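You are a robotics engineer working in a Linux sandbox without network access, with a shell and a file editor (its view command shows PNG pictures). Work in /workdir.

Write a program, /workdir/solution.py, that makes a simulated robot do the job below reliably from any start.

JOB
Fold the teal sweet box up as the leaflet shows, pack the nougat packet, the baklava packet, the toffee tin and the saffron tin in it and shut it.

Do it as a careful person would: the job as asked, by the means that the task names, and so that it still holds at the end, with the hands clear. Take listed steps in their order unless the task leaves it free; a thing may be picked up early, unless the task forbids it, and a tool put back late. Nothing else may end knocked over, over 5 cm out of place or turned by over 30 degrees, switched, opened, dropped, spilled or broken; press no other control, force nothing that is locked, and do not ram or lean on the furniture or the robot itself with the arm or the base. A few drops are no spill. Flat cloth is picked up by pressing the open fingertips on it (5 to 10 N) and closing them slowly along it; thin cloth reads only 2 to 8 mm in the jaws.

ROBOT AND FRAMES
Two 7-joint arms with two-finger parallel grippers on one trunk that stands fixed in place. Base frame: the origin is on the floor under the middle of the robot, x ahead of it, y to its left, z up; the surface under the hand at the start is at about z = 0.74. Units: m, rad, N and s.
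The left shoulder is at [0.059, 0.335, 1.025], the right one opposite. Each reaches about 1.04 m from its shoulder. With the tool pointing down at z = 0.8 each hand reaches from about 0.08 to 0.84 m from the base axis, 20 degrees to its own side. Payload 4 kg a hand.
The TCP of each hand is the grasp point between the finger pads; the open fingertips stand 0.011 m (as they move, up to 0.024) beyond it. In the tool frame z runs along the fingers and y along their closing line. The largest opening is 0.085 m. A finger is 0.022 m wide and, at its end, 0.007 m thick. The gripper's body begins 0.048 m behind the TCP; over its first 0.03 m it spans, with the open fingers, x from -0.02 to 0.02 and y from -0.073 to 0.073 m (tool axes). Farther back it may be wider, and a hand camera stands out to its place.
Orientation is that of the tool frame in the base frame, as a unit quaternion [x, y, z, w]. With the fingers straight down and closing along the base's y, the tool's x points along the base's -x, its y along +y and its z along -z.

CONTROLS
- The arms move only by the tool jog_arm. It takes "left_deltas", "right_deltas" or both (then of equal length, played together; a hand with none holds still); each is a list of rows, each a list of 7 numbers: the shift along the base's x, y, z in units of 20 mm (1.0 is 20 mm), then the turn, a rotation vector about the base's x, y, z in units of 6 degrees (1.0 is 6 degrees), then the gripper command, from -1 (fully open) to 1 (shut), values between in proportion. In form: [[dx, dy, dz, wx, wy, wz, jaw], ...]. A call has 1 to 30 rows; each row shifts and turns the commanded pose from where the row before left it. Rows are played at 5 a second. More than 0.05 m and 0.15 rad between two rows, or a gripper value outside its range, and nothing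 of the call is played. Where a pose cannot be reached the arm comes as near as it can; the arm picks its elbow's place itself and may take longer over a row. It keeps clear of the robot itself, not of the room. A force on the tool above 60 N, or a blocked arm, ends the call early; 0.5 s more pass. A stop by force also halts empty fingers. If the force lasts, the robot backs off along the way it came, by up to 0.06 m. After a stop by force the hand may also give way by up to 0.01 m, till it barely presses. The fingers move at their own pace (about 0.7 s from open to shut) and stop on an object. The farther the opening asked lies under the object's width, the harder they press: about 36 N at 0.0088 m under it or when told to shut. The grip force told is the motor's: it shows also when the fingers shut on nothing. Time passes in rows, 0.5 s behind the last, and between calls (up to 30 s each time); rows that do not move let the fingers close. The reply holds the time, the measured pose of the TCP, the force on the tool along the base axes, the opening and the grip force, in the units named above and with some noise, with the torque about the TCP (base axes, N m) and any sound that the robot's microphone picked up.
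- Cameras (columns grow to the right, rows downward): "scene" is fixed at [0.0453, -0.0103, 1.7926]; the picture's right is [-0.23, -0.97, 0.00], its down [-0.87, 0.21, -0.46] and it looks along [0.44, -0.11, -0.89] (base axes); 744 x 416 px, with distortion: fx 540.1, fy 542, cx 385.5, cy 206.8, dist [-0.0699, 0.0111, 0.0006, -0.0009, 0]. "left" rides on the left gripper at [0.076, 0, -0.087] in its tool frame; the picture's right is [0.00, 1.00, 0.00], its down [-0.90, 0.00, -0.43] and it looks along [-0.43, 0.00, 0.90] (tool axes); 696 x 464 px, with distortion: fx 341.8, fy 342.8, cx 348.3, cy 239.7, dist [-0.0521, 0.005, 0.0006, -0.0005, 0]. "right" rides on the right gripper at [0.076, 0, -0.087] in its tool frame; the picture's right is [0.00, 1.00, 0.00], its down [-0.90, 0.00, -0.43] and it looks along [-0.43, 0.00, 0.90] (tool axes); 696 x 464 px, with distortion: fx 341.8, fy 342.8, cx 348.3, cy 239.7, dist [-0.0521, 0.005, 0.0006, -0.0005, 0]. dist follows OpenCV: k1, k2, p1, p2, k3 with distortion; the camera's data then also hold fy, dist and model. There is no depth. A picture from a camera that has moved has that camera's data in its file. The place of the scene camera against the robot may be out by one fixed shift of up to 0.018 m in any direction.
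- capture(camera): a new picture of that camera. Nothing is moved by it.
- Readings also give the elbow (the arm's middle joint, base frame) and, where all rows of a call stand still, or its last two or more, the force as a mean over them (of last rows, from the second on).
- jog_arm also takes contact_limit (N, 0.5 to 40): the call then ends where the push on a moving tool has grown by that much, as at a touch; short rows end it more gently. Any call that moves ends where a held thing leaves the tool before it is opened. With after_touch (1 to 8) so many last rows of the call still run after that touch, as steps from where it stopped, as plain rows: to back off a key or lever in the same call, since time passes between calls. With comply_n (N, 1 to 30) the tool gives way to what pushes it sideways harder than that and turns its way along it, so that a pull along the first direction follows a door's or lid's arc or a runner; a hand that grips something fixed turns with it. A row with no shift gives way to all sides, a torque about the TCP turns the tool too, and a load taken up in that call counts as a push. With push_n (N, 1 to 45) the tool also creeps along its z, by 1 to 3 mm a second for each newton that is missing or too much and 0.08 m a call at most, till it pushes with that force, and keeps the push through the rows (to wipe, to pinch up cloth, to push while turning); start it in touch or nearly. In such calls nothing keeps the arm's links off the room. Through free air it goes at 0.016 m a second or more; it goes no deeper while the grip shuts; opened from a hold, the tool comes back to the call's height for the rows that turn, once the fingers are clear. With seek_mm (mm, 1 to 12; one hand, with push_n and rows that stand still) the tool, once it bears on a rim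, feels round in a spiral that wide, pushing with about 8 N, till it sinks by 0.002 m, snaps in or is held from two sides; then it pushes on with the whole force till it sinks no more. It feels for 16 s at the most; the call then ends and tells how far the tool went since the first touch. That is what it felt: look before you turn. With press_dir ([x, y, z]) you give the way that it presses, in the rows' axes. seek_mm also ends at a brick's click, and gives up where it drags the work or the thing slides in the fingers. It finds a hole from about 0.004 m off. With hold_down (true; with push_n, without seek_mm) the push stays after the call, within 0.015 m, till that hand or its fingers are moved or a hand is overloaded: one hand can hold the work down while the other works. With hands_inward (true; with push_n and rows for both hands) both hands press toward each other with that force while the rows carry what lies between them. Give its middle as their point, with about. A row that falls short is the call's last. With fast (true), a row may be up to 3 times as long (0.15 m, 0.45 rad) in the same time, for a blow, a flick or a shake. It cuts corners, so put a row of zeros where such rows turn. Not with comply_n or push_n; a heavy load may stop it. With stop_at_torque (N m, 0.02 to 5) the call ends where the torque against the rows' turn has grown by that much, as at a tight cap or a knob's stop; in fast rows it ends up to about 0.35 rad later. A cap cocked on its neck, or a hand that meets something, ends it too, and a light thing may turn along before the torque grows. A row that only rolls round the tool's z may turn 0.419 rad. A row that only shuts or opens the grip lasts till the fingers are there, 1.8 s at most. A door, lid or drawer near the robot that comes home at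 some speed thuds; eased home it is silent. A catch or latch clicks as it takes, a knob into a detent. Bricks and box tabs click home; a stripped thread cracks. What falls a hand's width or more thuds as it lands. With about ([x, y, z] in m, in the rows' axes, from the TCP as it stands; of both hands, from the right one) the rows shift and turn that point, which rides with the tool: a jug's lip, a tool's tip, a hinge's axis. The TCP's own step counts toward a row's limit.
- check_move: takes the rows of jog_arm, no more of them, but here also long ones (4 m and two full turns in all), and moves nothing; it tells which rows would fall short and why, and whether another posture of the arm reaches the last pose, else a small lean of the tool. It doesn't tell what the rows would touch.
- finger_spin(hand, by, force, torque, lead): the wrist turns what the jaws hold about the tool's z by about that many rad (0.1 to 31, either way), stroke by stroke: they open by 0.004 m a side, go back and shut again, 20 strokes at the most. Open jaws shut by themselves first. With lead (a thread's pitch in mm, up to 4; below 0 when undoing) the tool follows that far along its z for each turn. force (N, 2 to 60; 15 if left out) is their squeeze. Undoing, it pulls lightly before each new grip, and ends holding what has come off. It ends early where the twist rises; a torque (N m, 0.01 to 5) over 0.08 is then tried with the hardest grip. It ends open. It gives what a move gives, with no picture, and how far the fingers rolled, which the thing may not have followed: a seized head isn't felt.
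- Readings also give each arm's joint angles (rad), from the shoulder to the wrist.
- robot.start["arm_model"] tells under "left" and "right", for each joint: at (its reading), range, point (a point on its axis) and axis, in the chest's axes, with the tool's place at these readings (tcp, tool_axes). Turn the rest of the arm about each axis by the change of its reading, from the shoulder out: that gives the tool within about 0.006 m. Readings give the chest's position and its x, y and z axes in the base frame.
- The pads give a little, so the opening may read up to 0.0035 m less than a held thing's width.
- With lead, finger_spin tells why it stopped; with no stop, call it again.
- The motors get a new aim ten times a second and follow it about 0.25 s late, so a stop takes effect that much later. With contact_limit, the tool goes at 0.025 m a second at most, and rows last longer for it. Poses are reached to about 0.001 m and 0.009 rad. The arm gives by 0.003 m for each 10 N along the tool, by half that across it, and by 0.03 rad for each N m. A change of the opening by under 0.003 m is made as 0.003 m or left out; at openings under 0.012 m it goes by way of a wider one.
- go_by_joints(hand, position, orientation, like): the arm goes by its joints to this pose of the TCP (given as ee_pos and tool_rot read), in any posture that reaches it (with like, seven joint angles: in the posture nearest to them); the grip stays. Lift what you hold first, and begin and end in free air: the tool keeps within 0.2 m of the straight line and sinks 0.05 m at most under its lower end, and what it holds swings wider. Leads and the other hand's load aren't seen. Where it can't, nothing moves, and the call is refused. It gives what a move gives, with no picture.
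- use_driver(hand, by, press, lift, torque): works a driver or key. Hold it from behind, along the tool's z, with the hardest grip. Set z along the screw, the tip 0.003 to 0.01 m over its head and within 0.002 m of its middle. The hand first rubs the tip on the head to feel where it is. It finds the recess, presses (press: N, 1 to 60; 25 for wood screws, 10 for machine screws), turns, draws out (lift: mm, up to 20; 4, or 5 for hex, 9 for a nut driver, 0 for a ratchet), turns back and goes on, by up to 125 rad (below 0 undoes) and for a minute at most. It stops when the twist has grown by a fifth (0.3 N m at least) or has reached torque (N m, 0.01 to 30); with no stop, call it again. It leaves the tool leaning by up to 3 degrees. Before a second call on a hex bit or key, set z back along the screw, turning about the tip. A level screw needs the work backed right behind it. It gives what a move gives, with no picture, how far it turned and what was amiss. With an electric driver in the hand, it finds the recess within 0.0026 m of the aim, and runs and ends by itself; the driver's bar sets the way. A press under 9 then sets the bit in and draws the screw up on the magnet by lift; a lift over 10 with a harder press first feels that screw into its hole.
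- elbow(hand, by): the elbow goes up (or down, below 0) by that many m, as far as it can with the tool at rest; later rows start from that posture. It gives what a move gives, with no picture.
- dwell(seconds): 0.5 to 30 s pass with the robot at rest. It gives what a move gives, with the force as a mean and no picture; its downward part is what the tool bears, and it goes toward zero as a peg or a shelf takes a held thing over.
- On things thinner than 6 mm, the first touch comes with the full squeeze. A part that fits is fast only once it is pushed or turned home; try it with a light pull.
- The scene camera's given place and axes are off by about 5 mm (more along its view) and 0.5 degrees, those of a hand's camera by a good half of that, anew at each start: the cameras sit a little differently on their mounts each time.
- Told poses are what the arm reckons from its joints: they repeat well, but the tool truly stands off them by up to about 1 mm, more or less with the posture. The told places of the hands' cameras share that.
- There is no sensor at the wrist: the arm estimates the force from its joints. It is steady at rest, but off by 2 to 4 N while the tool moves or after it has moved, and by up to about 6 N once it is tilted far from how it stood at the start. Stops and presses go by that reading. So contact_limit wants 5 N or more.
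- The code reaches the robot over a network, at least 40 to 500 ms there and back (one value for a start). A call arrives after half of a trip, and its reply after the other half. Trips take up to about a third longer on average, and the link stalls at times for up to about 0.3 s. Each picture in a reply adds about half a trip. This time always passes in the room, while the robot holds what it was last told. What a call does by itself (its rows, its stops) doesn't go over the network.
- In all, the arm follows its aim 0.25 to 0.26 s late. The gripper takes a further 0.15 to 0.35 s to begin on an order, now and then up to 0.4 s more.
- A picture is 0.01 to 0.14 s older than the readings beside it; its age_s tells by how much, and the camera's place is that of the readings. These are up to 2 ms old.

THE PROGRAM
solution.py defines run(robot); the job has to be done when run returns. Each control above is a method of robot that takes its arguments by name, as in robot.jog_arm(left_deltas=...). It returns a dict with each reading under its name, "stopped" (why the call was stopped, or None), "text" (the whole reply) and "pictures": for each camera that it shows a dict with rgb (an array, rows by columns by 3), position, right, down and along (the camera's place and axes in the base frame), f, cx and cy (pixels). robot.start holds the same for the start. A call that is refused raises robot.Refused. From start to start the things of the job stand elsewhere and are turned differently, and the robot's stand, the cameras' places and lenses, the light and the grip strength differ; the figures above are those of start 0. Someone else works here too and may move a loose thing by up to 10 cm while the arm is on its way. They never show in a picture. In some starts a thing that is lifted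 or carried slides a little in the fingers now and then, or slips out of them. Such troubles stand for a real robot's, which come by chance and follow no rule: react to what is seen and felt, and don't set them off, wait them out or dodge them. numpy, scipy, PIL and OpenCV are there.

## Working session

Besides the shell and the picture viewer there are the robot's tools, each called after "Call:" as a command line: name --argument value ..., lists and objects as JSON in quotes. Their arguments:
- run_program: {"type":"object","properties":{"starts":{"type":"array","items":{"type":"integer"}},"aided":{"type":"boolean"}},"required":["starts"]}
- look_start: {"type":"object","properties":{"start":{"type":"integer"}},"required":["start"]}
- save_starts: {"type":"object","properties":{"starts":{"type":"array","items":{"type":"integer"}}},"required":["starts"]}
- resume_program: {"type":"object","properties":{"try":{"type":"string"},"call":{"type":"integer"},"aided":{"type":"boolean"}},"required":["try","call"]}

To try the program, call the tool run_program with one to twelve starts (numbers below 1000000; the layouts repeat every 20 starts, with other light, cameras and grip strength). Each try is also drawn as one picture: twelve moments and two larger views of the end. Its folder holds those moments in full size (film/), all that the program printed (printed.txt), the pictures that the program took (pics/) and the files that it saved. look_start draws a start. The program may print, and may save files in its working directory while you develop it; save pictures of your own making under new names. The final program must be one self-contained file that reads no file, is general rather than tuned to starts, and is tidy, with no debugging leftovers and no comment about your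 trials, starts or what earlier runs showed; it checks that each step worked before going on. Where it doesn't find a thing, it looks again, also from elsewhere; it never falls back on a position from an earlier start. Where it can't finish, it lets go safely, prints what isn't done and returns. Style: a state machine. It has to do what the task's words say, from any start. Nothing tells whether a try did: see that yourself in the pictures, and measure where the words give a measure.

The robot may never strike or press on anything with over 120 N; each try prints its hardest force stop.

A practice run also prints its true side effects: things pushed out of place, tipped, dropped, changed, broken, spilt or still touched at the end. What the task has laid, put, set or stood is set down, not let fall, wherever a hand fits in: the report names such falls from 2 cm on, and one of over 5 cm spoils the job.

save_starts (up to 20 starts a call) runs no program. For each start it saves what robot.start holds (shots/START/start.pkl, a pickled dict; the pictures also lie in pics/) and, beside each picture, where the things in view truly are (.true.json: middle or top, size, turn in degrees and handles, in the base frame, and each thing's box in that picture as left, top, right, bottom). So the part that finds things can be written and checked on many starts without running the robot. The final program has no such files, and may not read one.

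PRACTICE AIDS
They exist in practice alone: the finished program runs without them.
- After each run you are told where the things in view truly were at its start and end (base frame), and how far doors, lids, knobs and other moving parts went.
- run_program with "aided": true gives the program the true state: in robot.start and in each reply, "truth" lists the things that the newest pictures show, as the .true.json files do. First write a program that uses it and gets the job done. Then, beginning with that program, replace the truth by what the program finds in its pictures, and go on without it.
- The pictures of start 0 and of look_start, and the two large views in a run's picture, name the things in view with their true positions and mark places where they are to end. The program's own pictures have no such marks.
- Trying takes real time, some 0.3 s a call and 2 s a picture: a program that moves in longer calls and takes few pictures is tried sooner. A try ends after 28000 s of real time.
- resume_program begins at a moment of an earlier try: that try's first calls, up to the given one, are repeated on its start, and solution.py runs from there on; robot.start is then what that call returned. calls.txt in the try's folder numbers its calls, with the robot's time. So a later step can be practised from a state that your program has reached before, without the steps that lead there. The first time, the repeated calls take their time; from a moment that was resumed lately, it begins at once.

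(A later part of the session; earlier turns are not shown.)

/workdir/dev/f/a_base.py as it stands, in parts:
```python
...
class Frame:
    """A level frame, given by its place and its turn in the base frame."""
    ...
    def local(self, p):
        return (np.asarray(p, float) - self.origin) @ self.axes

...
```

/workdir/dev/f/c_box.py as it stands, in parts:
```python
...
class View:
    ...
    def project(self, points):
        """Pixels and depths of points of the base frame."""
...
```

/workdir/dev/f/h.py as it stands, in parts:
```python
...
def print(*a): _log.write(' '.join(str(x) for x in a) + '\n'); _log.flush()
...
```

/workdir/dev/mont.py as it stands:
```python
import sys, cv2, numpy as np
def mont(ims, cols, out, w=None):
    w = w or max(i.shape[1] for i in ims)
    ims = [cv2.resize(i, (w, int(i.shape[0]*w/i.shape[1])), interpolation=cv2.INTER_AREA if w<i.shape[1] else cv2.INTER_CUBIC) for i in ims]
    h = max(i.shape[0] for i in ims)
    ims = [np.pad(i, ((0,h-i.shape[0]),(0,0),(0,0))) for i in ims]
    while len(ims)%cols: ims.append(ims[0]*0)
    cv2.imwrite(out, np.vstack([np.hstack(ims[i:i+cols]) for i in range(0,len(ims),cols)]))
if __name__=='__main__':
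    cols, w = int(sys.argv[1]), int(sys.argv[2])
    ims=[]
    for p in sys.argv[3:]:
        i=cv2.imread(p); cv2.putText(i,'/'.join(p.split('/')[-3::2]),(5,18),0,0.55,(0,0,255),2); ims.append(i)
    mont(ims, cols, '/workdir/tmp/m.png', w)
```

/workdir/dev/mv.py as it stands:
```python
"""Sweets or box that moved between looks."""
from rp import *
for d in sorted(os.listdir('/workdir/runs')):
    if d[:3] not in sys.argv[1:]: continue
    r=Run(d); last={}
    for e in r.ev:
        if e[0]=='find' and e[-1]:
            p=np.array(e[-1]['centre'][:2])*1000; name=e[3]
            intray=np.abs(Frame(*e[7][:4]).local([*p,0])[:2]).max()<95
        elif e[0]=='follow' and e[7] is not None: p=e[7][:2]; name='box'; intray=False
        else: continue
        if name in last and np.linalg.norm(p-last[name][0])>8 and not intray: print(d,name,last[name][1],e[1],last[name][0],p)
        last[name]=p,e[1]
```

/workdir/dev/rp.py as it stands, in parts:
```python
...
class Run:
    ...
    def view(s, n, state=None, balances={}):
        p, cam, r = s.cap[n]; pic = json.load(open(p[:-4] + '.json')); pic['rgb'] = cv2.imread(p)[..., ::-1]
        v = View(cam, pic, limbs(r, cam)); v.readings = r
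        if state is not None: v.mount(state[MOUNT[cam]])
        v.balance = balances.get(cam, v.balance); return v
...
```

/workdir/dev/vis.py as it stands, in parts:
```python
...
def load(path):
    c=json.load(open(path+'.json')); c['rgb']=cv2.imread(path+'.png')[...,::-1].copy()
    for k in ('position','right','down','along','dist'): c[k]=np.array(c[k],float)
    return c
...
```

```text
truly, parts that move: teal sweet box inner wall turns from 90 (shut) to 0 (open) degrees: 0 at the start, 0 to 121.3 on the way, 88.5 at the end; teal sweet box wall top turns from 90 (shut) to 0 (open) degrees: -0 at the start, -0 to 92 on the way, 90.6 at the end; teal sweet box front wall turns from 90 (shut) to 0 (open) degrees: -0 at the start, -0 to 91.8 on the way, 89.4 at the end; teal sweet box right lid wing turns from 90 (shut) to 0 (open) degrees: 0 at the start, 0 to 90.4 on the way, 87.8 at the end; teal sweet box left front ear turns from 90 (shut) to 0 (open) degrees: -0 at the start, -0 to 167 on the way, 89.6 at the end; teal sweet box right back ear turns from 90 (shut) to 0 (open) degrees: 0 at the start, 0 to 172 on the way, 89.3 at the end; teal sweet box right front ear turns from 90 (shut) to 0 (open) degrees: -0 at the start, -0 to 169.7 on the way, 89.6 at the end; teal sweet box lid turns from 90 (shut) to 0 (open) degrees: 0 at the start, -1.3 to 93.8 on the way, 93.8 at the end

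start 70: the program ran to its end; ended at 483 s after 276 calls; force stops 0; side effects: none; picture: runs/037_start70/film.png
truly, at the start (base frame, m): teal sweet box middle [0.586, 0.065, 0.745], turned 180.0 degrees; nougat packet middle [0.724, 0.293, 0.754], turned 70.0 degrees; teal sweet box inside top [0.586, 0.063, 0.747], turned 180.0 degrees; baklava packet middle [0.45, -0.348, 0.754], turned -30.0 degrees; toffee tin middle [0.534, 0.409, 0.752], turned -78.0 degrees; saffron tin middle [0.719, -0.307, 0.753], turned -47.0 degrees; teal sweet box right lid wing middle [0.475, -0.164, 0.745], turned to 0.0 degrees (shut 90.0, open 0.0); teal sweet box lid middle [0.585, -0.161, 0.745], turned to 0.0 degrees (shut 90.0, open 0.0); teal sweet box lid flap middle [0.585, -0.267, 0.745], turned to 0.0 degrees (shut 90.0, open 0.0); teal sweet box right back ear middle [0.465, -0.05, 0.745], turned to 0.0 degrees (shut 90.0, open 0.0); teal sweet box back wall middle [0.586, -0.051, 0.745], turned to -0.0 degrees (shut 90.0, open 0.0); teal sweet box left lid wing middle [0.696, -0.165, 0.745], turned to 0.0 degrees (shut 90.0, open 0.0); teal sweet box right front ear middle [0.466, 0.183, 0.745], turned to -0.0 degrees (shut 90.0, open 0.0); grey work mat middle [0.586, 0.005, 0.742], turned -90.0 degrees; teal sweet box right side middle [0.466, 0.065, 0.745], turned to 0.0 degrees (shut 90.0, open 0.0); teal sweet box left back ear middle [0.706, -0.051, 0.745], turned to 0.0 degrees (shut 90.0, open 0.0)
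truly, at the end (base frame, m): teal sweet box middle [0.59, 0.065, 0.745], turned 179.0 degrees; teal sweet box inside top [0.589, 0.063, 0.747], turned 179.0 degrees; teal sweet box wall top middle [0.59, 0.154, 0.794], turned to 89.3 degrees (shut 90.0, open 0.0); teal sweet box front wall middle [0.59, 0.157, 0.77], turned to 89.4 degrees (shut 90.0, open 0.0); teal sweet box inner wall middle [0.59, 0.15, 0.77], turned to 89.9 degrees (shut 90.0, open 0.0); teal sweet box lid flap middle [0.59, 0.145, 0.771], turned to 86.1 degrees (shut 90.0, open 0.0); teal sweet box back wall middle [0.589, -0.028, 0.77], turned to 87.4 degrees (shut 90.0, open 0.0); teal sweet box left back ear middle [0.658, -0.024, 0.77], turned to 89.5 degrees (shut 90.0, open 0.0); teal sweet box lid middle [0.589, 0.058, 0.792], turned to 93.6 degrees (shut 90.0, open 0.0); teal sweet box left side middle [0.686, 0.064, 0.77], turned to 89.4 degrees (shut 90.0, open 0.0); teal sweet box left lid wing middle [0.682, 0.06, 0.773], turned to 87.7 degrees (shut 90.0, open 0.0); grey work mat middle [0.586, 0.005, 0.742], turned -90.0 degrees; teal sweet box right lid wing middle [0.497, 0.062, 0.773], turned to 87.7 degrees (shut 90.0, open 0.0); teal sweet box right side middle [0.493, 0.066, 0.77], turned to 89.4 degrees (shut 90.0, open 0.0); box leaflet middle [0.903, 0.023, 0.873], turned -95.0 degrees
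truly, parts that move: teal sweet box right lid wing turns from 90 (shut) to 0 (open) degrees: 0 at the start, 0 to 90 on the way, 87.7 at the end; teal sweet box lid turns from 90 (shut) to 0 (open) degrees: 0 at the start, -1 to 93.6 on the way, 93.6 at the end; teal sweet box lid flap turns from 90 (shut) to 0 (open) degrees: 0 at the start, 0 to 97 on the way, 86.1 at the end; teal sweet box right back ear turns from 90 (shut) to 0 (open) degrees: 0 at the start, 0 to 172 on the way, 89.3 at the end; teal sweet box back wall turns from 90 (shut) to 0 (open) degrees: -0 at the start, -0.2 to 90.5 on the way, 87.4 at the end; teal sweet box left lid wing turns from 90 (shut) to 0 (open) degrees: 0 at the start, 0 to 87.7 on the way, 87.7 at the end; teal sweet box right front ear turns from 90 (shut) to 0 (open) degrees: -0 at the start, -0 to 170 on the way, 89.6 at the end; teal sweet box right side turns from 90 (shut) to 0 (open) degrees: 0 at the start, 0 to 90.1 on the way, 89.4 at the end

start 73: the program ran to its end; ended at 438 s after 276 calls; force stops 0; side effects: none; picture: runs/037_start73/film.png
truly, at the start (base frame, m): teal sweet box middle [0.633, 0.126, 0.745], turned -180.0 degrees; nougat packet middle [0.52, 0.397, 0.754], turned 27.0 degrees; teal sweet box inside top [0.633, 0.125, 0.747], turned -180.0 degrees; baklava packet middle [0.497, -0.253, 0.754], turned 56.0 degrees; toffee tin middle [0.681, 0.43, 0.753], turned 101.0 degrees; saffron tin middle [0.61, -0.3, 0.753], turned 15.0 degrees; teal sweet box right lid wing middle [0.524, -0.104, 0.745], turned to 0.0 degrees (shut 90.0, open 0.0); teal sweet box right front ear middle [0.512, 0.243, 0.745], turned to -0.0 degrees (shut 90.0, open 0.0); teal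 sweet box right back ear middle [0.513, 0.01, 0.745], turned to 0.0 degrees (shut 90.0, open 0.0); teal sweet box inner wall middle [0.632, 0.296, 0.745], turned to 0.0 degrees (shut 90.0, open 0.0); teal sweet box right side middle [0.512, 0.125, 0.745], turned to 0.0 degrees (shut 90.0, open 0.0); teal sweet box wall top middle [0.632, 0.269, 0.745], turned to -0.0 degrees (shut 90.0, open 0.0); teal sweet box lid middle [0.635, -0.1, 0.745], turned to 0.0 degrees (shut 90.0, open 0.0); teal sweet box front wall middle [0.632, 0.242, 0.745], turned to -0.0 degrees (shut 90.0, open 0.0); teal sweet box lid flap middle [0.636, -0.206, 0.745], turned to 0.0 degrees (shut 90.0, open 0.0); teal sweet box back wall middle [0.634, 0.011, 0.745], turned to -0.0 degrees (shut 90.0, open 0.0)
truly, at the end (base frame, m): teal sweet box middle [0.644, 0.125, 0.745], turned 179.0 degrees; teal sweet box wall top middle [0.645, 0.214, 0.794], turned to 90.0 degrees (shut 90.0, open 0.0); teal sweet box front wall middle [0.645, 0.217, 0.77], turned to 89.4 degrees (shut 90.0, open 0.0); teal sweet box inner wall middle [0.645, 0.21, 0.77], turned to 89.2 degrees (shut 90.0, open 0.0); teal sweet box lid flap middle [0.645, 0.206, 0.771], turned to 86.1 degrees (shut 90.0, open 0.0); teal sweet box back wall middle [0.643, 0.033, 0.77], turned to 87.4 degrees (shut 90.0, open 0.0); teal sweet box left back ear middle [0.713, 0.036, 0.77], turned to 89.5 degrees (shut 90.0, open 0.0); teal sweet box lid middle [0.644, 0.118, 0.792], turned to 93.6 degrees (shut 90.0, open 0.0); teal sweet box left side middle [0.741, 0.124, 0.77], turned to 89.4 degrees (shut 90.0, open 0.0); teal sweet box left lid wing middle [0.737, 0.12, 0.773], turned to 87.7 degrees (shut 90.0, open 0.0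); grey work mat middle [0.634, 0.067, 0.742], turned -90.0 degrees; teal sweet box right lid wing middle [0.551, 0.122, 0.773], turned to 87.7 degrees (shut 90.0, open 0.0); teal sweet box right side middle [0.547, 0.127, 0.77], turned to 89.4 degrees (shut 90.0, open 0.0); box leaflet middle [0.955, 0.057, 0.873], turned -86.0 degrees
truly, parts that move: teal sweet box right lid wing turns from 90 (shut) to 0 (open) degrees: 0 at the start, 0 to 90.5 on the way, 87.7 at the end; teal sweet box right front ear turns from 90 (shut) to 0 (open) degrees: -0 at the start, -0 to 168.9 on the way, 89.6 at the end; teal sweet box right back ear turns from 90 (shut) to 0 (open) degrees: 0 at the start, 0 to 172 on the way, 89.3 at the end; teal sweet box inner wall turns from 90 (shut) to 0 (open) degrees: 0 at the start, 0 to 115.9 on the way, 89.2 at the end; teal sweet box right side turns from 90 (shut) to 0 (open) degrees: 0 at the start, 0 to 90.3 on the way, 89.4 at the end; teal sweet box wall top turns from 90 (shut) to 0 (open) degrees: -0 at the start, -0 to 107.8 on the way, 90 at the end; teal sweet box lid turns from 90 (shut) to 0 (open) degrees: 0 at the start, -7.8 to 93.6 on the way, 93.6 at the end; teal sweet box front wall turns from 90 (shut) to 0 (open) degrees: -0 at the start, -0 to 90.5 on the way, 89.4 at the end

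start 74: the program ran to its end; ended at 487 s after 282 calls; force stops 0; side effects: none; picture: runs/037_start74/film.png
truly, at the start (base frame, m): teal sweet box middle [0.601, 0.048, 0.745], turned -178.0 degrees; nougat packet middle [0.472, 0.392, 0.753], turned -20.0 degrees; teal sweet box inside top [0.601, 0.046, 0.747], turned -178.0 degrees; baklava packet middle [0.64, -0.394, 0.754], turned 100.0 degrees; toffee tin middle [0.493, 0.28, 0.753], turned 1.0 degrees; saffron tin middle [0.724, -0.375, 0.753], turned -86.0 degrees; teal sweet box right lid wing middle [0.499, -0.186, 0.745], turned to 0.0 degrees (shut 90.0, open 0.0); teal sweet box right front ear middle [0.476, 0.16, 0.745], turned to -0.0 degrees (shut 90.0, open 0.0); teal sweet box lid flap middle [0.613, -0.285, 0.745], turned to 0.0 degrees (shut 90.0, open 0.0); teal sweet box lid middle [0.609, -0.179, 0.745], turned to 0.0 degrees (shut 90.0, open 0.0); teal sweet box right side middle [0.48, 0.043, 0.745], turned to 0.0 degrees (shut 90.0, open 0.0); teal sweet box right back ear middle [0.485, -0.072, 0.745], turned to 0.0 degrees (shut 90.0, open 0.0); teal sweet box front wall middle [0.597, 0.163, 0.745], turned to -0.0 degrees (shut 90.0, open 0.0); teal sweet box wall top middle [0.596, 0.191, 0.745], turned to -0.0 degrees (shut 90.0, open 0.0); teal sweet box inner wall middle [0.595, 0.217, 0.745], turned to 0.0 degrees (shut 90.0, open 0.0); teal sweet box back wall middle [0.605, -0.068, 0.745], turned to -0.0 degrees (shut 90.0, open 0.0)
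truly, at the end (base frame, m): teal sweet box middle [0.601, 0.045, 0.745], turned -178.0 degrees; teal sweet box inside top [0.601, 0.043, 0.747], turned -178.0 degrees; teal sweet box wall top middle [0.598, 0.133, 0.793], turned to 93.5 degrees (shut 90.0, open 0.0); teal sweet box front wall middle [0.598, 0.137, 0.77], turned to 89.4 degrees (shut 90.0, open 0.0); teal sweet box inner wall middle [0.598, 0.129, 0.769], turned to 85.6 degrees (shut 90.0, open 0.0); teal sweet box lid flap middle [0.599, 0.125, 0.77], turned to 85.8 degrees (shut 90.0, open 0.0); teal sweet box back wall middle [0.604, -0.048, 0.77], turned to 87.4 degrees (shut 90.0, open 0.0); teal sweet box left back ear middle [0.673, -0.042, 0.77], turned to 89.4 degrees (shut 90.0, open 0.0); teal sweet box lid middle [0.601, 0.038, 0.791], turned to 93.9 degrees (shut 90.0, open 0.0); teal sweet box left side middle [0.698, 0.048, 0.77], turned to 89.6 degrees (shut 90.0, open 0.0); teal sweet box left lid wing middle [0.694, 0.043, 0.773], turned to 87.8 degrees (shut 90.0, open 0.0); grey work mat middle [0.603, -0.012, 0.742], turned -88.0 degrees; teal sweet box right lid wing middle [0.508, 0.038, 0.773], turned to 87.8 degrees (shut 90.0, open 0.0); teal sweet box right side middle [0.504, 0.042, 0.77], turned to 89.6 degrees (shut 90.0, open 0.0); box leaflet middle [0.905, -0.058, 0.873], turned -91.0 degrees
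truly, parts that move: teal sweet box right lid wing turns from 90 (shut) to 0 (open) degrees: 0 at the start, 0 to 89.9 on the way, 87.8 at the end; teal sweet box right front ear turns from 90 (shut) to 0 (open) degrees: -0 at the start, -0 to 170.1 on the way, 89.6 at the end; teal sweet box lid flap turns from 90 (shut) to 0 (open) degrees: 0 at the start, 0 to 99.9 on the way, 85.8 at the end; teal sweet box lid turns from 90 (shut) to 0 (open) degrees: 0 at the start, -1 to 93.9 on the way, 93.9 at the end; teal sweet box right side turns from 90 (shut) to 0 (open) degrees: 0 at the start, 0 to 90.9 on the way, 89.6 at the end; teal sweet box right back ear turns from 90 (shut) to 0 (open) degrees: 0 at the start, 0 to 172 on the way, 89.4 at the end; teal sweet box front wall turns from 90 (shut) to 0 (open) degrees: -0 at the start, -0 to 90.6 on the way, 89.4 at the end; teal sweet box wall top turns from 90 (shut) to 0 (open) degrees: -0 at the start, -0 to 118.3 on the way, 93.5 at the end

start 75: the program ran to its end; ended at 578 s after 328 calls; force stops 0; side effects: none; picture: runs/037_start75/film.png
truly, at the start (base frame, m): teal sweet box middle [0.534, 0.099, 0.745], turned 179.0 degrees; nougat packet middle [0.413, 0.364, 0.754], turned 73.0 degrees; teal sweet box inside top [0.534, 0.097, 0.747], turned 179.0 degrees; baklava packet middle [0.492, -0.365, 0.753], turned -175.0 degrees; toffee tin middle [0.563, 0.536, 0.749], turned -66.0 degrees; saffron tin middle [0.659, -0.321, 0.753], turned 0.0 degrees; teal sweet box inner wall middle [0.536, 0.269, 0.745], turned to 0.0 degrees (shut 90.0, open 0.0); teal sweet box lid middle [0.532, -0.128, 0.745], turned to 0.0 degrees (shut 90.0, open 0.0); teal sweet box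 wall top middle [0.536, 0.242, 0.745], turned to -0.0 degrees (shut 90.0, open 0.0); teal sweet box front wall middle [0.535, 0.215, 0.745], turned to -0.0 degrees (shut 90.0, open 0.0); teal sweet box right lid wing middle [0.421, -0.13, 0.745], turned to 0.0 degrees (shut 90.0, open 0.0); teal sweet box back wall middle [0.533, -0.017, 0.745], turned to -0.0 degrees (shut 90.0, open 0.0); teal sweet box lid flap middle [0.531, -0.234, 0.745], turned to 0.0 degrees (shut 90.0, open 0.0); teal sweet box left lid wing middle [0.643, -0.132, 0.745], turned to 0.0 degrees (shut 90.0, open 0.0); teal sweet box right front ear middle [0.415, 0.217, 0.745], turned to -0.0 degrees (shut 90.0, open 0.0); teal sweet box left front ear middle [0.656, 0.215, 0.745], turned to -0.0 degrees (shut 90.0, open 0.0)
truly, at the end (base frame, m): teal sweet box middle [0.541, 0.093, 0.745], turned 179.0 degrees; teal sweet box inside top [0.541, 0.091, 0.747], turned 179.0 degrees; teal sweet box wall top middle [0.542, 0.182, 0.793], turned to 92.4 degrees (shut 90.0, open 0.0); teal sweet box front wall middle [0.542, 0.185, 0.77], turned to 89.4 degrees (shut 90.0, open 0.0); teal sweet box inner wall middle [0.542, 0.178, 0.77], turned to 86.8 degrees (shut 90.0, open 0.0); teal sweet box lid flap middle [0.542, 0.173, 0.77], turned to 85.9 degrees (shut 90.0, open 0.0); teal sweet box back wall middle [0.539, 0.0, 0.77], turned to 87.4 degrees (shut 90.0, open 0.0); teal sweet box left back ear middle [0.609, 0.003, 0.77], turned to 89.4 degrees (shut 90.0, open 0.0); teal sweet box lid middle [0.541, 0.086, 0.792], turned to 93.8 degrees (shut 90.0, open 0.0); teal sweet box left side middle [0.637, 0.091, 0.77], turned to 89.4 degrees (shut 90.0, open 0.0); teal sweet box left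 lid wing middle [0.633, 0.087, 0.773], turned to 87.8 degrees (shut 90.0, open 0.0); grey work mat middle [0.534, 0.039, 0.742], turned -91.0 degrees; teal sweet box right lid wing middle [0.448, 0.091, 0.773], turned to 87.8 degrees (shut 90.0, open 0.0); teal sweet box right side middle [0.444, 0.095, 0.77], turned to 89.4 degrees (shut 90.0, open 0.0); box leaflet middle [0.855, 0.089, 0.873], turned -96.0 degrees
truly, parts that move: teal sweet box inner wall turns from 90 (shut) to 0 (open) degrees: 0 at the start, 0 to 109.6 on the way, 86.8 at the end; teal sweet box lid turns from 90 (shut) to 0 (open) degrees: 0 at the start, -1 to 93.8 on the way, 93.8 at the end; teal sweet box wall top turns from 90 (shut) to 0 (open) degrees: -0 at the start, -0 to 113.5 on the way, 92.4 at the end; teal sweet box front wall turns from 90 (shut) to 0 (open) degrees: -0 at the start, -0 to 90.6 on the way, 89.4 at the end; teal sweet box right lid wing turns from 90 (shut) to 0 (open) degrees: 0 at the start, 0 to 89.7 on the way, 87.8 at the end; teal sweet box back wall turns from 90 (shut) to 0 (open) degrees: -0 at the start, -0.1 to 90.5 on the way, 87.4 at the end; teal sweet box lid flap turns from 90 (shut) to 0 (open) degrees: 0 at the start, 0 to 97.8 on the way, 85.9 at the end; teal sweet box left lid wing turns from 90 (shut) to 0 (open) degrees: 0 at the start, 0 to 87.8 on the way, 87.8 at the end

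start 76: the program ran to its end; ended at 533 s after 278 calls; force stops 0; side effects: none; picture: runs/037_start76/film.png
truly, at the start (base frame, m): teal sweet box middle [0.589, 0.002, 0.745], turned 179.0 degrees; nougat packet middle [0.492, 0.31, 0.754], turned 160.0 degrees; teal sweet box inside top [0.589, 0.001, 0.747], turned 179.0 degrees; baklava packet middle [0.457, -0.431, 0.754], turned -151.0 degrees; toffee tin middle [0.592, 0.266, 0.753], turned -175.0 degrees; saffron tin middle [0.605, -0.462, 0.752], turned -41.0 degrees; teal sweet box right front ear middle [0.471, 0.122, 0.745], turned to -0.0 degrees (shut 90.0, open 0.0); teal sweet box inner wall middle [0.592, 0.172, 0.745], turned to 0.0 degrees (shut 90.0, open 0.0); teal sweet box wall top middle [0.592, 0.145, 0.745], turned to -0.0 degrees (shut 90.0, open 0.0); teal sweet box right lid wing middle [0.474, -0.225, 0.745], turned to 0.0 degrees (shut 90.0, open 0.0); teal sweet box front wall middle [0.591, 0.118, 0.745], turned to -0.0 degrees (shut 90.0, open 0.0); teal sweet box lid middle [0.584, -0.224, 0.745], turned to 0.0 degrees (shut 90.0, open 0.0); teal sweet box right back ear middle [0.466, -0.111, 0.745], turned to 0.0 degrees (shut 90.0, open 0.0); teal sweet box lid flap middle [0.582, -0.33, 0.745], turned to 0.0 degrees (shut 90.0, open 0.0); teal sweet box back wall middle [0.587, -0.113, 0.745], turned to -0.0 degrees (shut 90.0, open 0.0); teal sweet box right side middle [0.468, 0.005, 0.745], turned to 0.0 degrees (shut 90.0, open 0.0)
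truly, at the end (base frame, m): teal sweet box middle [0.588, 0.002, 0.745], turned 178.0 degrees; teal sweet box inside top [0.588, 0.0, 0.747], turned 178.0 degrees; teal sweet box wall top middle [0.591, 0.09, 0.794], turned to 88.7 degrees (shut 90.0, open 0.0); teal sweet box front wall middle [0.591, 0.093, 0.77], turned to 89.4 degrees (shut 90.0, open 0.0); teal sweet box inner wall middle [0.591, 0.086, 0.77], turned to 90.4 degrees (shut 90.0, open 0.0); teal sweet box lid flap middle [0.591, 0.082, 0.77], turned to 85.9 degrees (shut 90.0, open 0.0); teal sweet box back wall middle [0.584, -0.091, 0.77], turned to 87.4 degrees (shut 90.0, open 0.0); teal sweet box left back ear middle [0.654, -0.089, 0.77], turned to 89.5 degrees (shut 90.0, open 0.0); teal sweet box lid middle [0.588, -0.005, 0.792], turned to 93.7 degrees (shut 90.0, open 0.0); teal sweet box left side middle [0.685, -0.002, 0.77], turned to 89.4 degrees (shut 90.0, open 0.0); teal sweet box left lid wing middle [0.68, -0.006, 0.773], turned to 87.8 degrees (shut 90.0, open 0.0); grey work mat middle [0.588, -0.058, 0.742], turned -91.0 degrees; teal sweet box right lid wing middle [0.495, 0.001, 0.773], turned to 87.8 degrees (shut 90.0, open 0.0); teal sweet box right side middle [0.491, 0.005, 0.77], turned to 89.4 degrees (shut 90.0, open 0.0); box leaflet middle [0.886, -0.063, 0.873], turned -92.0 degrees
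truly, parts that move: teal sweet box right front ear turns from 90 (shut) to 0 (open) degrees: -0 at the start, -0 to 170.8 on the way, 89.6 at the end; teal sweet box inner wall turns from 90 (shut) to 0 (open) degrees: 0 at the start, 0 to 122.2 on the way, 90.4 at the end; teal sweet box wall top turns from 90 (shut) to 0 (open) degrees: -0 at the start, -0 to 90.2 on the way, 88.7 at the end; teal sweet box right lid wing turns from 90 (shut) to 0 (open) degrees: 0 at the start, 0 to 89.9 on the way, 87.8 at the end; teal sweet box front wall turns from 90 (shut) to 0 (open) degrees: -0 at the start, -0 to 92.3 on the way, 89.4 at the end; teal sweet box lid turns from 90 (shut) to 0 (open) degrees: 0 at the start, -3.3 to 93.7 on the way, 93.7 at the end; teal sweet box right back ear turns from 90 (shut) to 0 (open) degrees: 0 at the start, 0 to 172 on the way, 89.3 at the end; teal sweet box lid flap turns from 90 (shut) to 0 (open) degrees: 0 at the start, 0 to 102.5 on the way, 85.9 at the end

start 77: the program ran to its end; ended at 420 s after 276 calls; force stops 0; side effects: none; picture: runs/037_start77/film.png
truly, at the start (base frame, m): teal sweet box middle [0.498, -0.003, 0.745], turned 177.0 degrees; nougat packet middle [0.568, 0.36, 0.752], turned -80.0 degrees; teal sweet box inside top [0.498, -0.004, 0.747], turned 177.0 degrees; baklava packet middle [0.602, -0.432, 0.754], turned -140.0 degrees; toffee tin middle [0.436, 0.307, 0.753], turned 52.0 degrees; saffron tin middle [0.394, -0.463, 0.752], turned 168.0 degrees; teal sweet box inner wall middle [0.506, 0.167, 0.745], turned to 0.0 degrees (shut 90.0, open 0.0); teal sweet box wall top middle [0.505, 0.14, 0.745], turned to -0.0 degrees (shut 90.0, open 0.0); teal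 sweet box front wall middle [0.503, 0.113, 0.745], turned to -0.0 degrees (shut 90.0, open 0.0); teal sweet box left front ear middle [0.624, 0.109, 0.745], turned to -0.0 degrees (shut 90.0, open 0.0); teal sweet box right front ear middle [0.383, 0.12, 0.745], turned to -0.0 degrees (shut 90.0, open 0.0); teal sweet box right lid wing middle [0.377, -0.227, 0.745], turned to 0.0 degrees (shut 90.0, open 0.0); teal sweet box left side middle [0.619, -0.008, 0.745], turned to 0.0 degrees (shut 90.0, open 0.0); teal sweet box lid middle [0.488, -0.229, 0.745], turned to 0.0 degrees (shut 90.0, open 0.0); teal sweet box right back ear middle [0.373, -0.112, 0.745], turned to 0.0 degrees (shut 90.0, open 0.0); teal sweet box back wall middle [0.493, -0.118, 0.745], turned to -0.0 degrees (shut 90.0, open 0.0)
truly, at the end (base frame, m): teal sweet box middle [0.5, 0.0, 0.745], turned 177.0 degrees; teal sweet box inside top [0.5, -0.002, 0.747], turned 177.0 degrees; teal sweet box wall top middle [0.504, 0.088, 0.793], turned to 92.9 degrees (shut 90.0, open 0.0); teal sweet box front wall middle [0.504, 0.091, 0.77], turned to 89.4 degrees (shut 90.0, open 0.0); teal sweet box inner wall middle [0.504, 0.084, 0.77], turned to 86.3 degrees (shut 90.0, open 0.0); teal sweet box lid flap middle [0.504, 0.08, 0.769], turned to 85.6 degrees (shut 90.0, open 0.0); teal sweet box back wall middle [0.495, -0.093, 0.77], turned to 87.4 degrees (shut 90.0, open 0.0); teal sweet box left back ear middle [0.565, -0.092, 0.77], turned to 89.4 degrees (shut 90.0, open 0.0); teal sweet box lid middle [0.499, -0.007, 0.791], turned to 94.0 degrees (shut 90.0, open 0.0); teal sweet box left side middle [0.596, -0.005, 0.77], turned to 89.5 degrees (shut 90.0, open 0.0); grey work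 mat middle [0.495, -0.062, 0.742], turned -93.0 degrees; teal sweet box left lid wing middle [0.592, -0.009, 0.772], turned to 87.8 degrees (shut 90.0, open 0.0); teal sweet box right lid wing middle [0.407, 0.0, 0.772], turned to 87.8 degrees (shut 90.0, open 0.0); teal sweet box right side middle [0.403, 0.004, 0.77], turned to 89.5 degrees (shut 90.0, open 0.0); box leaflet middle [0.821, -0.046, 0.873], turned -94.0 degrees
truly, parts that move: teal sweet box inner wall turns from 90 (shut) to 0 (open) degrees: 0 at the start, 0 to 108 on the way, 86.3 at the end; teal sweet box wall top turns from 90 (shut) to 0 (open) degrees: -0 at the start, -0 to 116.1 on the way, 92.9 at the end; teal sweet box front wall turns from 90 (shut) to 0 (open) degrees: -0 at the start, -0 to 90.6 on the way, 89.4 at the end; teal sweet box left front ear turns from 90 (shut) to 0 (open) degrees: -0 at the start, -0 to 165 on the way, 89.6 at the end; teal sweet box right front ear turns from 90 (shut) to 0 (open) degrees: -0 at the start, -0 to 170.4 on the way, 89.6 at the end; teal sweet box right lid wing turns from 90 (shut) to 0 (open) degrees: 0 at the start, 0 to 90.3 on the way, 87.8 at the end; teal sweet box left side turns from 90 (shut) to 0 (open) degrees: 0 at the start, 0 to 90 on the way, 89.5 at the end; teal sweet box lid turns from 90 (shut) to 0 (open) degrees: 0 at the start, -1.1 to 94 on the way, 94 at the end
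```

```bash
cd /workdir/dev
python3 sm.py 037 | grep -vE "HELD|click, click|force on the tool changed|folded, packed|END" | cut -c1-170; python3 mv.py 037
```

```text
## 037_start60
## 037_start63
## 037_start64
## 037_start65
    far_side LOOK 33 ok=True q[197, 309] cpu0.15 at 651,128,744,-3 err 4.0,-2.4,0.2,-1.0 Fs:67/61
    front_ears LOOK 39 ok=True q[292, 322] cpu0.18 at 647,128,744,-2 err 0.1,-1.9,0.2,-0.1 Ffe:68/89
    front_ears LOOK 45 ok=True q[214, 242] cpu0.10 at 646,128,744,-2 err -1.7,-2.1,0.2,-0.1 nfe:66/88 Ffe:68/89
    inner_wall LOOK 49 ok=True q[239, 262] cpu0.13 at 647,128,744,-2 err -1.1,-2.4,0.2,-0.2 nfe:66/88 Ffe:68/89
    inner_wall LOOK 53 ok=True q[209, 224] cpu0.07 at 647,128,744,-2 err -1.2,-2.3,0.2,-0.2 nfe:66/88 Ffe:68/89
    inner_wall LOOK 61 ok=True q[208, 255] cpu0.18 at 647,128,744,-2 err -0.9,-2.0,0.2,-0.2 wt:36/56 iw:35/5 nfe:66/88 Ffe:68/89
    front_wall LOOK 68 ok=True q[207, 228] cpu0.14 at 647,129,744,-2 err -1.1,-1.5,0.2,0.0 fw:37/33 wt:36/51 iw:35/3 nfe:66/88 Ffe:68/89
## 037_start66
    inner_wall LOOK 61 ok=True q[147, 183] cpu0.16 at 463,133,744,-1 err 0.6,-6.5,0.1,-0.2 wt:41/55 iw:29/7
    lock 90 STOP stopped in row 4 (left hand): the held thing left the tool
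    FIND 196 tof False e-1,-2,0 f0.19 m0.15 true -162,210,9 y-168.0 t0
## 037_start69
## 037_start70
## 037_start73
    near_side LOOK 14 ok=True q[189, 196] cpu0.12 at 633,125,747,1 err 0.2,-1.1,3.4,0.1
    far_side LOOK 33 ok=True q[182, 260] cpu0.11 at 644,124,744,-1 err 4.7,-1.5,0.6,-0.7 Fs:66/60
## 037_start74
    near_side LOOK 14 ok=True q[180, 189] cpu0.11 at 600,44,746,2 err -0.5,-3.5,1.9,0.2
    near_side LOOK 18 ok=True q[155, 160] cpu0.07 at 600,44,744,2 err -0.4,-3.5,0.1,0.2
    near_side LOOK 23 ok=True q[171, 178] cpu0.10 at 601,44,744,2 err -0.2,-3.5,0.1,0.1 ns:64/63
    far_side LOOK 27 ok=True q[165, 187] cpu0.11 at 602,44,744,2 err 1.0,-3.8,0.1,0.0
    inner_wall LOOK 49 ok=True q[225, 255] cpu0.08 at 600,45,744,3 err 0.5,-3.5,0.1,0.2
    inner_wall LOOK 53 ok=True q[154, 171] cpu0.10 at 600,45,744,3 err 0.4,-3.6,0.1,0.4
## 037_start75
    inner_wall LOOK 61 ok=True q[163, 212] cpu0.12 at 535,96,744,-1 err -0.2,-3.4,0.6,-0.1 wt:34/57 iw:32/7
    lock 112 Setback in locking the inner wall: the tabs didn't click
    lock 140 STOP stopped in row 4 (left hand): the held thing left the tool
## 037_start76
## 037_start77
```

```bash
cd /workdir/runs; sed -n '/== front_ears/,/== back_ears/p' 037_start66/log.txt | cut -c1-150 | grep -v FIND | head -56; grep -E "FIND (19[0-9]|20[0-9])" 037_start66/log.txt | cut -c1-150
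```

```text
== front_ears call 33 t40
 34 t43 travel l 134,129,54 d0,-1,0 F1,-3,0 r -41,-12,15 d-1,0,0 F-2,-1,-1 
 35 t47 front_ear l 86,48,8 d-1,1,-2 F-2,0,-2 r -42,-13,7 d4,5,20 F-4,-1,28 Fs=41 Ffe=167
 36 t50 front_ear l 61,121,86 d1,1,1 F0,0,-1 Fs=48 Ffe=85
  LOOK 39 ok=True q[198, 219] cpu0.19 at 463,137,744,-1 err 1.1,-1.7,0.1,-0.2 Ffe:86/85
 40 t54 travel l -133,131,54 d1,1,0 F1,-1,0 r -40,-12,16 d0,0,0 F-1,-1,-2 
 41 t58 front_ear l -88,47,10 d0,0,0 F2,-1,0 r -41,-13,7 d5,5,20 F-2,-4,31 ns=58
 42 t61 front_ear l -62,120,85 d-1,0,0 F0,-1,-2 
  LOOK 45 ok=True q[116, 125] cpu0.19 at 462,138,744,-1 err -0.2,-1.3,0.1,0.1 nfe:88/87
== inner_wall call 45 t61
 46 t64 travel l 0,200,131 d0,0,1 F1,1,0 nfe=87
  LOOK 49 ok=True q[116, 127] cpu0.13 at 463,138,744,-1 err 0.4,-1.1,0.1,0.0 
 50 t68 travel l -9,205,31 d1,0,0 F2,0,1 r -10,8,28 d0,0,-1 F-1,-1,-1 
  LOOK 53 ok=True q[85, 90] cpu0.11 at 462,138,744,-1 err 0.0,-1.5,0.1,0.1 
 54 t70 land l -9,205,0 d1,0,3 F0,0,11 r -10,8,6 d6,6,20 F-3,2,26 
 55 t73 stroke l -10,176,43 d1,5,2 F1,7,5 r -10,8,6 d6,5,20 F-3,0,25 wt=37 iw=21
 56 t75 inner_wal l -10,207,7 d0,1,0 F1,0,-1 r -10,8,6 d6,6,20 F-3,1,26 wt=15 iw=5
 57 t77 inner_wal l -10,128,25 d0,4,1 F1,5,2 fw=9 wt=113 iw=16
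 58 t79 inner_wal l -11,178,80 d-1,0,0 F2,0,-1 fw=1 wt=55 iw=7
  LOOK 61 ok=True q[147, 183] cpu0.16 at 463,133,744,-1 err 0.6,-6.5,0.1,-0.2 wt:41/55 iw:29/7
== front_wall call 61 t79
 62 t82 travel l -11,173,68 d0,0,0 F2,-1,-1 g44.3/0 r -11,8,16 d0,0,0 F-1,-1,0 
 63 t82 front_wal l -12,148,19 d-1,0,0 F1,-1,-1 g44.3/0 r -13,6,7 d4,4,20 F-1,-1,26 
 64 t85 front_wal l -11,153,19 d0,4,-1 F-2,4,-2 g2.7/17 fw=4 wt=58 iw=2
 65 t89 front_wal l -11,135,96 d0,0,-1 F1,-1,-1 g26.0/0 fw=36 wt=48 iw=5
  LOOK 68 ok=True q[65, 70] cpu0.10 at 463,138,744,-1 err 0.8,-1.2,0.1,-0.2 fw:40/36 iw:29/5
== roll_over call 68 t89
 69 t92 travel l 35,180,74 d0,0,-1 F0,-1,-2 r -119,-42,84 d0,0,1 F0,-2,0 g57.5/0 
  LOOK 74 ok=True q[256, 300] cpu0.08 at 463,138,744,-1 err 0.9,-0.4,0.1,-0.1 iw:29/5
 75 t96 roll_over l 35,166,33 d0,0,1 F2,0,-2 
 76 t97 pinch r -108,-19,18 d0,-1,-1 F-1,-1,-3 g57.5/0 
 77 t99 pinch r -97,-20,20 d2,2,8 F-2,-1,11 g2.7/18 ns=89
 78 t101 roll_over l 34,88,63 d-1,0,1 F1,3,0 fw=74 wt=63 iw=7 Fs=50 Ffe=102
 79 t103 roll_over l 35,53,61 d0,0,2 F1,1,3 fw=90 wt=69 nfe=90 Fs=59 Ffe=135
 80 t105 release r -97,-35,83 d0,0,0 F-1,-1,-2 g22.1/0 
 81 t107 pinch r 108,-54,18 d0,-1,-1 F-2,-3,-2 g57.1/0 
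 82 t110 pinch r 96,-55,19 d0,0,1 F0,-3,2 g3.2/18 wt=71 iw=9 Fs=90 Ffe=90
 83 t111 roll_over l 35,49,41 d0,0,1 F2,0,3 wt=94 iw=14
 84 t113 release r 95,-71,83 d-1,-1,0 F-2,0,-2 g22.1/0 
  LOOK 87 ok=True q[282, 322] cpu0.11 at 463,137,744,-1 err 0.3,-1.3,0.1,0.0 fw:88/90 wt:67/94 iw:40/14 ns:89/90 nfe:90/90 Fs:90/90 Ffe:90/90
== lock call 87 t113
 88 t116 lock l 34,50,42 d-1,-1,2 F1,-2,2 r -54,47,39 d0,0,1 F-1,-1,-1 wt=96
 89 t118 lock l 54,71,38 d0,0,0 F1,-2,0 g54.8/0 wt=94
 90 t120 lock l 54,73,22 d-1,0,0 F1,-1,1 g42.0/1 r -54,53,17 d0,-1,2 F-3,-5,3 wt=98 iw=45
   STOP stopped in row 4 (left hand): the held thing left the tool; the commanded pose is now the measured one
 92 t122 move l 56,80,15 d1,0,4 F-3,1,9 g28.8/4 r -41,5,6 d1,4,12 F-5,-3,19 iw=58
 92 t122 lock l 56,80,15 d1,0,4 F-3,1,9 g28.8/4 r -41,5,6 d1,4,12 F-5,-3,19 
 93 t124 lock l 56,84,15 d1,-2,3 F-2,-1,8 g19.5/22 wt=73 iw=96 Ffe=92
 94 t125 lock l 56,83,15 d1,-3,1 F2,-6,1 g17.2/22 wt=67 iw=101 Ffe=90
 95 t126 lock l 56,86,16 d1,-2,3 F0,-3,6 g10.5/22 wt=70 iw=108 Fs=88
 96 t128 lock r -54,89,59 d0,1,0 F-1,-1,-2 
   NOTE heard: click, click
 97 t130 lock l 55,88,13 d0,0,0 F1,-1,1 g13.7/0 r -55,87,51 d5,6,20 F-2,1,25 wt=91 iw=88
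 98 t132 lock l 55,88,13 d0,0,0 F1,0,1 g26.5/0 Fs=90
 99 t133 lock l 55,89,85 d0,1,0 F1,0,0 g26.5/0 r -54,88,88 d0,0,-1 F-3,-1,-2 
== back_ears call 99 t133
  FIND 192 nou True e2,45,-1 f0.31 m0.07 *e1,1,1 f0.69 m0.15 true 34,-34,13 y89.0 t0
  FIND 196 tof False e-1,-2,0 f0.19 m0.15 true -162,210,9 y-168.0 t0
  FIND 200 tof True *e1,1,0 f0.55 m0.78 e1,1,0 f0.55 m0.15 true -161,210,9 y-168.0 t0
  FIND 202 tof True *e0,0,0 f0.65 m0.91 e0,0,0 f0.65 m0.15 true -161,210,9 y-168.0 t0
  FIND 204 tof True *e0,0,0 f0.69 m0.96 e0,0,0 f0.69 m0.15 true -161,210,9 y-168.0 t0
```

```bash
cd /workdir/runs; sed -n '/== roll_over/,/== back_ears/p' 037_start75/log.txt | cut -c1-140 | sed -n '8,42p'
```

```text
 79 t133 roll_over l 35,53,60 d0,0,1 F1,2,2 fw=90 wt=70 nfe=93 Fs=61 Ffe=136
 80 t136 release r -96,-36,83 d0,-1,0 F0,0,0 g22.0/0 wt=72 nfe=90
 81 t138 pinch r 108,-54,18 d0,-1,0 F0,0,1 g57.6/0 fw=88
 82 t140 pinch r 96,-55,18 d0,0,0 F1,-1,1 g3.3/16 fw=85 wt=76 iw=9 Fs=90 Ffe=89
 83 t142 roll_over l 35,49,42 d0,0,2 F0,1,4 fw=89 wt=94 iw=14 ns=90 nfe=94
 84 t145 release r 95,-71,83 d-1,-1,0 F0,1,0 g22.0/0 
  LOOK 87 ok=True q[263, 357] cpu0.19 at 535,95,744,-1 err 0.2,-1.7,0.6,-0.3 fw:88/89 wt:63/95 iw:36/14 ns:90/91 nfe:90/93 Fs:90/90 Ffe:90/9
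== lock call 87 t145
 88 t148 lock l 34,50,42 d0,0,2 F0,0,2 r -55,47,38 d-1,0,0 F-1,0,0 wt=96 nfe=92
 89 t151 lock l 54,71,38 d0,0,1 F1,1,1 g55.7/0 nfe=90
 90 t152 lock l 55,74,23 d0,1,1 F1,3,0 g43.1/2 r -54,53,18 d0,-1,3 F0,-2,6 wt=98 iw=43
 91 t154 lock l 55,82,16 d1,2,6 F0,4,8 g30.8/6 r -41,4,7 d2,3,12 F-3,0,19 iw=56
 92 t155 lock l 55,82,16 d0,-4,4 F1,-3,3 g26.8/18 fw=91 wt=93 iw=64 nfe=92 Ffe=91
 93 t158 lock l 55,83,17 d0,-3,3 F0,-3,1 g21.1/18 fw=89 iw=67 nfe=90
 94 t159 lock l 56,83,19 d1,-5,6 F1,-2,6 g20.5/17 
 95 t160 lock l 56,84,20 d1,-2,8 F-2,2,8 g22.4/20 fw=91 wt=87 iw=74 nfe=92
 96 t163 lock l 56,84,18 d1,-2,4 F3,-2,3 g17.6/17 fw=89 wt=81 iw=85 nfe=90
 97 t164 lock l 56,85,19 d1,-3,6 F-1,0,7 g17.2/16 ns=88 Fs=88
 98 t166 lock l 56,85,19 d1,-1,6 F-1,4,7 g19.6/21 fw=91 wt=76 iw=90 nfe=92
 99 t168 lock l 56,85,18 d1,-1,3 F2,-2,3 g16.7/21 fw=89 wt=72 iw=96 nfe=90
 100 t169 lock l 56,86,17 d1,-2,4 F3,-1,6 g14.7/18 wt=74
 101 t171 lock l 56,87,17 d1,1,5 F-1,5,7 g17.2/21 fw=91 wt=71 iw=101
 102 t174 lock l 55,85,17 d0,-1,3 F3,-1,2 g16.7/21 fw=89 wt=69
 103 t176 lock l 55,86,16 d0,-2,3 F1,0,3 g14.3/20 wt=73 iw=99
 104 t178 lock r -54,88,60 d0,0,1 F1,1,1 iw=101
 105 t180 lock l 55,86,14 d0,-2,1 F2,0,-1 g14.1/2 r -56,88,53 d5,6,21 F-2,1,24 
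 106 t182 lock l 55,86,14 d0,-2,1 F1,0,-1 g14.1/20 
 107 t184 lock l 55,86,13 d0,-2,0 F1,-1,-3 g14.1/2 r -56,88,52 d7,9,30 F-2,0,34 
 108 t186 lock l 55,86,13 d0,-2,0 F1,0,-2 g13.6/19 
 109 t188 lock l 55,87,14 d0,-1,1 F1,0,-2 g14.1/2 r -56,88,52 d7,9,30 F-2,0,34 
 110 t190 lock l 55,87,14 d0,-1,1 F2,-1,-2 g13.6/21 wt=71
 111 t192 lock l 54,88,13 d-1,0,0 F2,2,-3 g26.4/0 
 112 t194 lock l 55,88,85 d0,0,0 F1,-1,-1 g26.4/0 r -54,88,89 d0,0,0 F-1,0,0 
Setback in locking the inner wall: the tabs didn't click
 113 t196 back_off l 73,88,174 d0,0,1 F1,0,-1 g26.4/0 r -86,60,169 d-1,-1,0 F0,1,1 
```

```bash
cd /workdir/dev; ls /workdir/tmp | grep -i leaf; ls /workdir | head -20
```

```text
dev
pics
runs
shots
solution.py
start0
tmp
```

```bash
cd /workdir/dev; cat > q3.py <<'E'
from rp import *
best=[]
for d in ('037_start60','037_start63','037_start64','037_start77','037_start65'):
    r=Run(d); import re
    L={'037_start60':(794,-110),'037_start63':(777,-55),'037_start64':(744,-41),'037_start77':(821,-46),'037_start65':(956,76)}[d]
    for n,(p,cam,rd) in r.cap.items():
        if cam=='scene': continue
        v=r.view(n); c=np.array([[L[0],L[1]+s*200,873+t*100] for s in(-1,1) for t in(-1,1)],float); px,dep=v.project(c)
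        if (dep>60).all() and (px>0).all() and (px[:,0]<696).all() and (px[:,1]<464).all(): best.append((cv2.contourArea(cv2.convexHull(px.astype(np.float32))),d,n))
best.sort(reverse=True); print(best[:5])
E
python3 q3.py; python3 - <<'E'
import cv2,glob
im=cv2.imread(sorted(glob.glob('/workdir/runs/037_start64/pics/*scene.png'))[-1]); print(im.shape)
im=cv2.imread('/workdir/start0/pics/000_scene.png'); print(im.shape)
E
ls /workdir/pics | head; ls /workdir/tmp | head -40 | tr '\n' ' '
```

```text
[]
(416, 744, 3)
(416, 744, 3)
a.png ds.pkl joints.txt log.txt looks.pkl m.png m0.png m1.png ts.pkl 
```

```bash
cd /workdir/dev; python3 - <<'E'
import cv2,glob
im=cv2.imread('/workdir/runs/036_start41/pics/000_scene.png')
import numpy as np
a=cv2.resize(im[10:190,160:430],None,fx=4,fy=4,interpolation=cv2.INTER_CUBIC); cv2.imwrite('/workdir/tmp/m.png',a)
E
ls /workdir/runs | head -5; ls /workdir/runs/001*/ 
```

```text
002_start0
003_start0
003_start15
003_start2
004_start0ls: cannot access '/workdir/runs/001*/': No such file or directory
```

View /workdir/tmp/m.png

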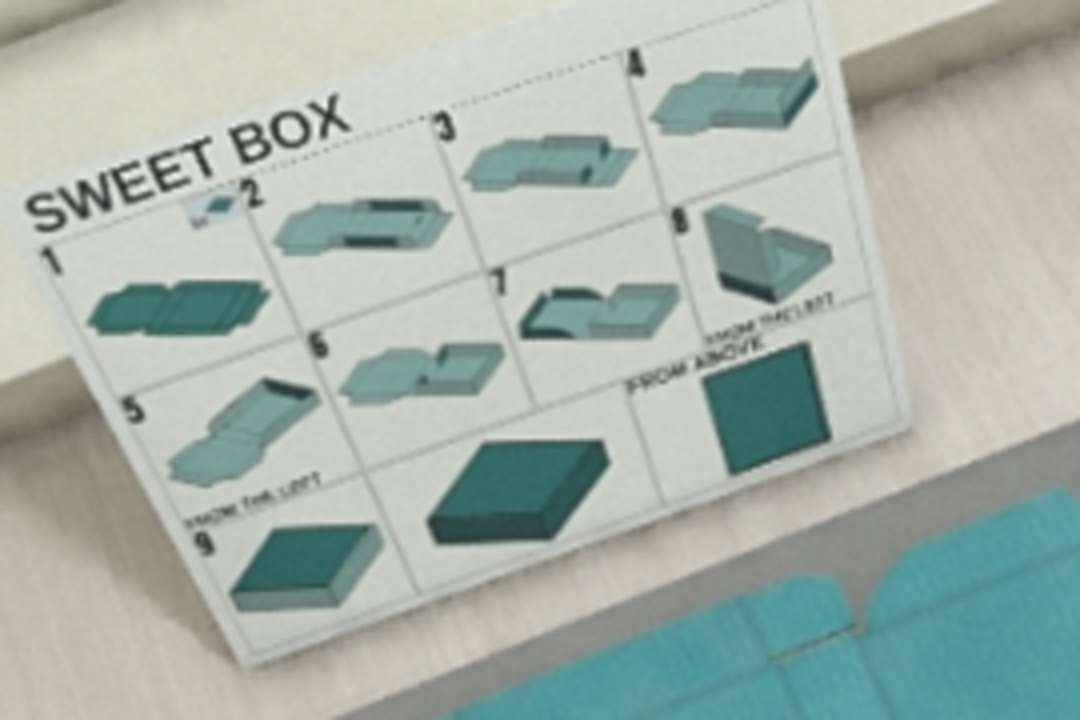

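```bash
cd /workdir/dev; ls /workdir/shots | tr '\n' ' '; ls /workdir/shots/0 /workdir/shots/0/pics /workdir/runs/037_start60 | tr '\n' ' '; cat > mv.py <<'E'
"""Sweets or box that moved between looks."""
from rp import *
for d in sorted(os.listdir('/workdir/runs')):
    if d[:3] not in sys.argv[1:]: continue
    r=Run(d); last={}; k=int(d.split('start')[1])%20
    for f in glob.glob(f'/workdir/shots/{k}/pics/*.true.json'):
        j=json.load(open(f)); j=j if isinstance(j,list) else j.get('things',j)
        for t in j: last[{'teal sweet box':'box'}.get(t['name'],t['name'])]=np.array(t['centre'][:2])*1000,0
    for e in r.ev:
        if e[0]=='find' and e[-1]:
            p=np.array(e[-1]['centre'][:2])*1000; name=e[3]
            intray=np.abs(Frame(*e[7][:4]).local([*p,0])[:2]).max()<95
        elif e[0]=='follow' and e[7] is not None: p=e[7][:2]; name='box'; intray=False
        else: continue
        if name in last and np.linalg.norm(p-last[name][0])>8 and not intray: print(d,name,last[name][1],e[1],last[name][0],p)
        last[name]=p,e[1]
E
python3 mv.py 035 036 037 | grep -v " box [1-9]"; grep -c "held thing left" /workdir/runs/03[567]*/log.txt | grep -v ":0" | sed 's/.*runs.//'; grep -h "HELD" /workdir/runs/03[67]*/log.txt | awk '{split($7,a,","); if (a[1]^2+a[2]^2>9 || a[3]^2>16) print}'
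```

```text
0 1 10 11 12 13 14 15 16 17 18 19 2 3 4 5 6 7 8 9 /workdir/runs/037_start60: calls.txt film film.png log.txt looks.pkl pics printed.txt solution.py  /workdir/shots/0: pics start.pkl  /workdir/shots/0/pics: 000_left.json 000_left.png 000_left.true.json 000_right.json 000_right.png 000_right.true.json 000_scene.json 000_scene.png 000_scene.true.json 035_start40/log.txt:3
035_start45/log.txt:3
035_start53/log.txt:2
036_start51/log.txt:4
036_start58/log.txt:2
037_start66/log.txt:1
037_start75/log.txt:1
  HELD nou seen 0.0,0.8,-2.0 f0.38 true 0.1,3.9,1.5 t6
  HELD tof seen -0.8,-0.8,0.0 f0.48 true -0.1,-3.2,2.3 t6
  HELD saf seen -0.8,2.2,-2.0 f0.37 true 0.4,-1.4,4.7 t13
  HELD saf seen 0.8,3.8,0.0 f0.40 true 1.2,3.4,-1.6 t0
  HELD saf seen 0.8,2.2,-2.0 f0.37 true -0.1,-1.4,4.3 t13Traceback (most recent call last):
  File "/workdir/dev/mv.py", line 8, in <module>
    for t in j: last[{'teal sweet box':'box'}.get(t['name'],t['name'])]=np.array(t['centre'][:2])*1000,0
                                                                                 ~^^^^^^^^^^
KeyError: 'centre'
```

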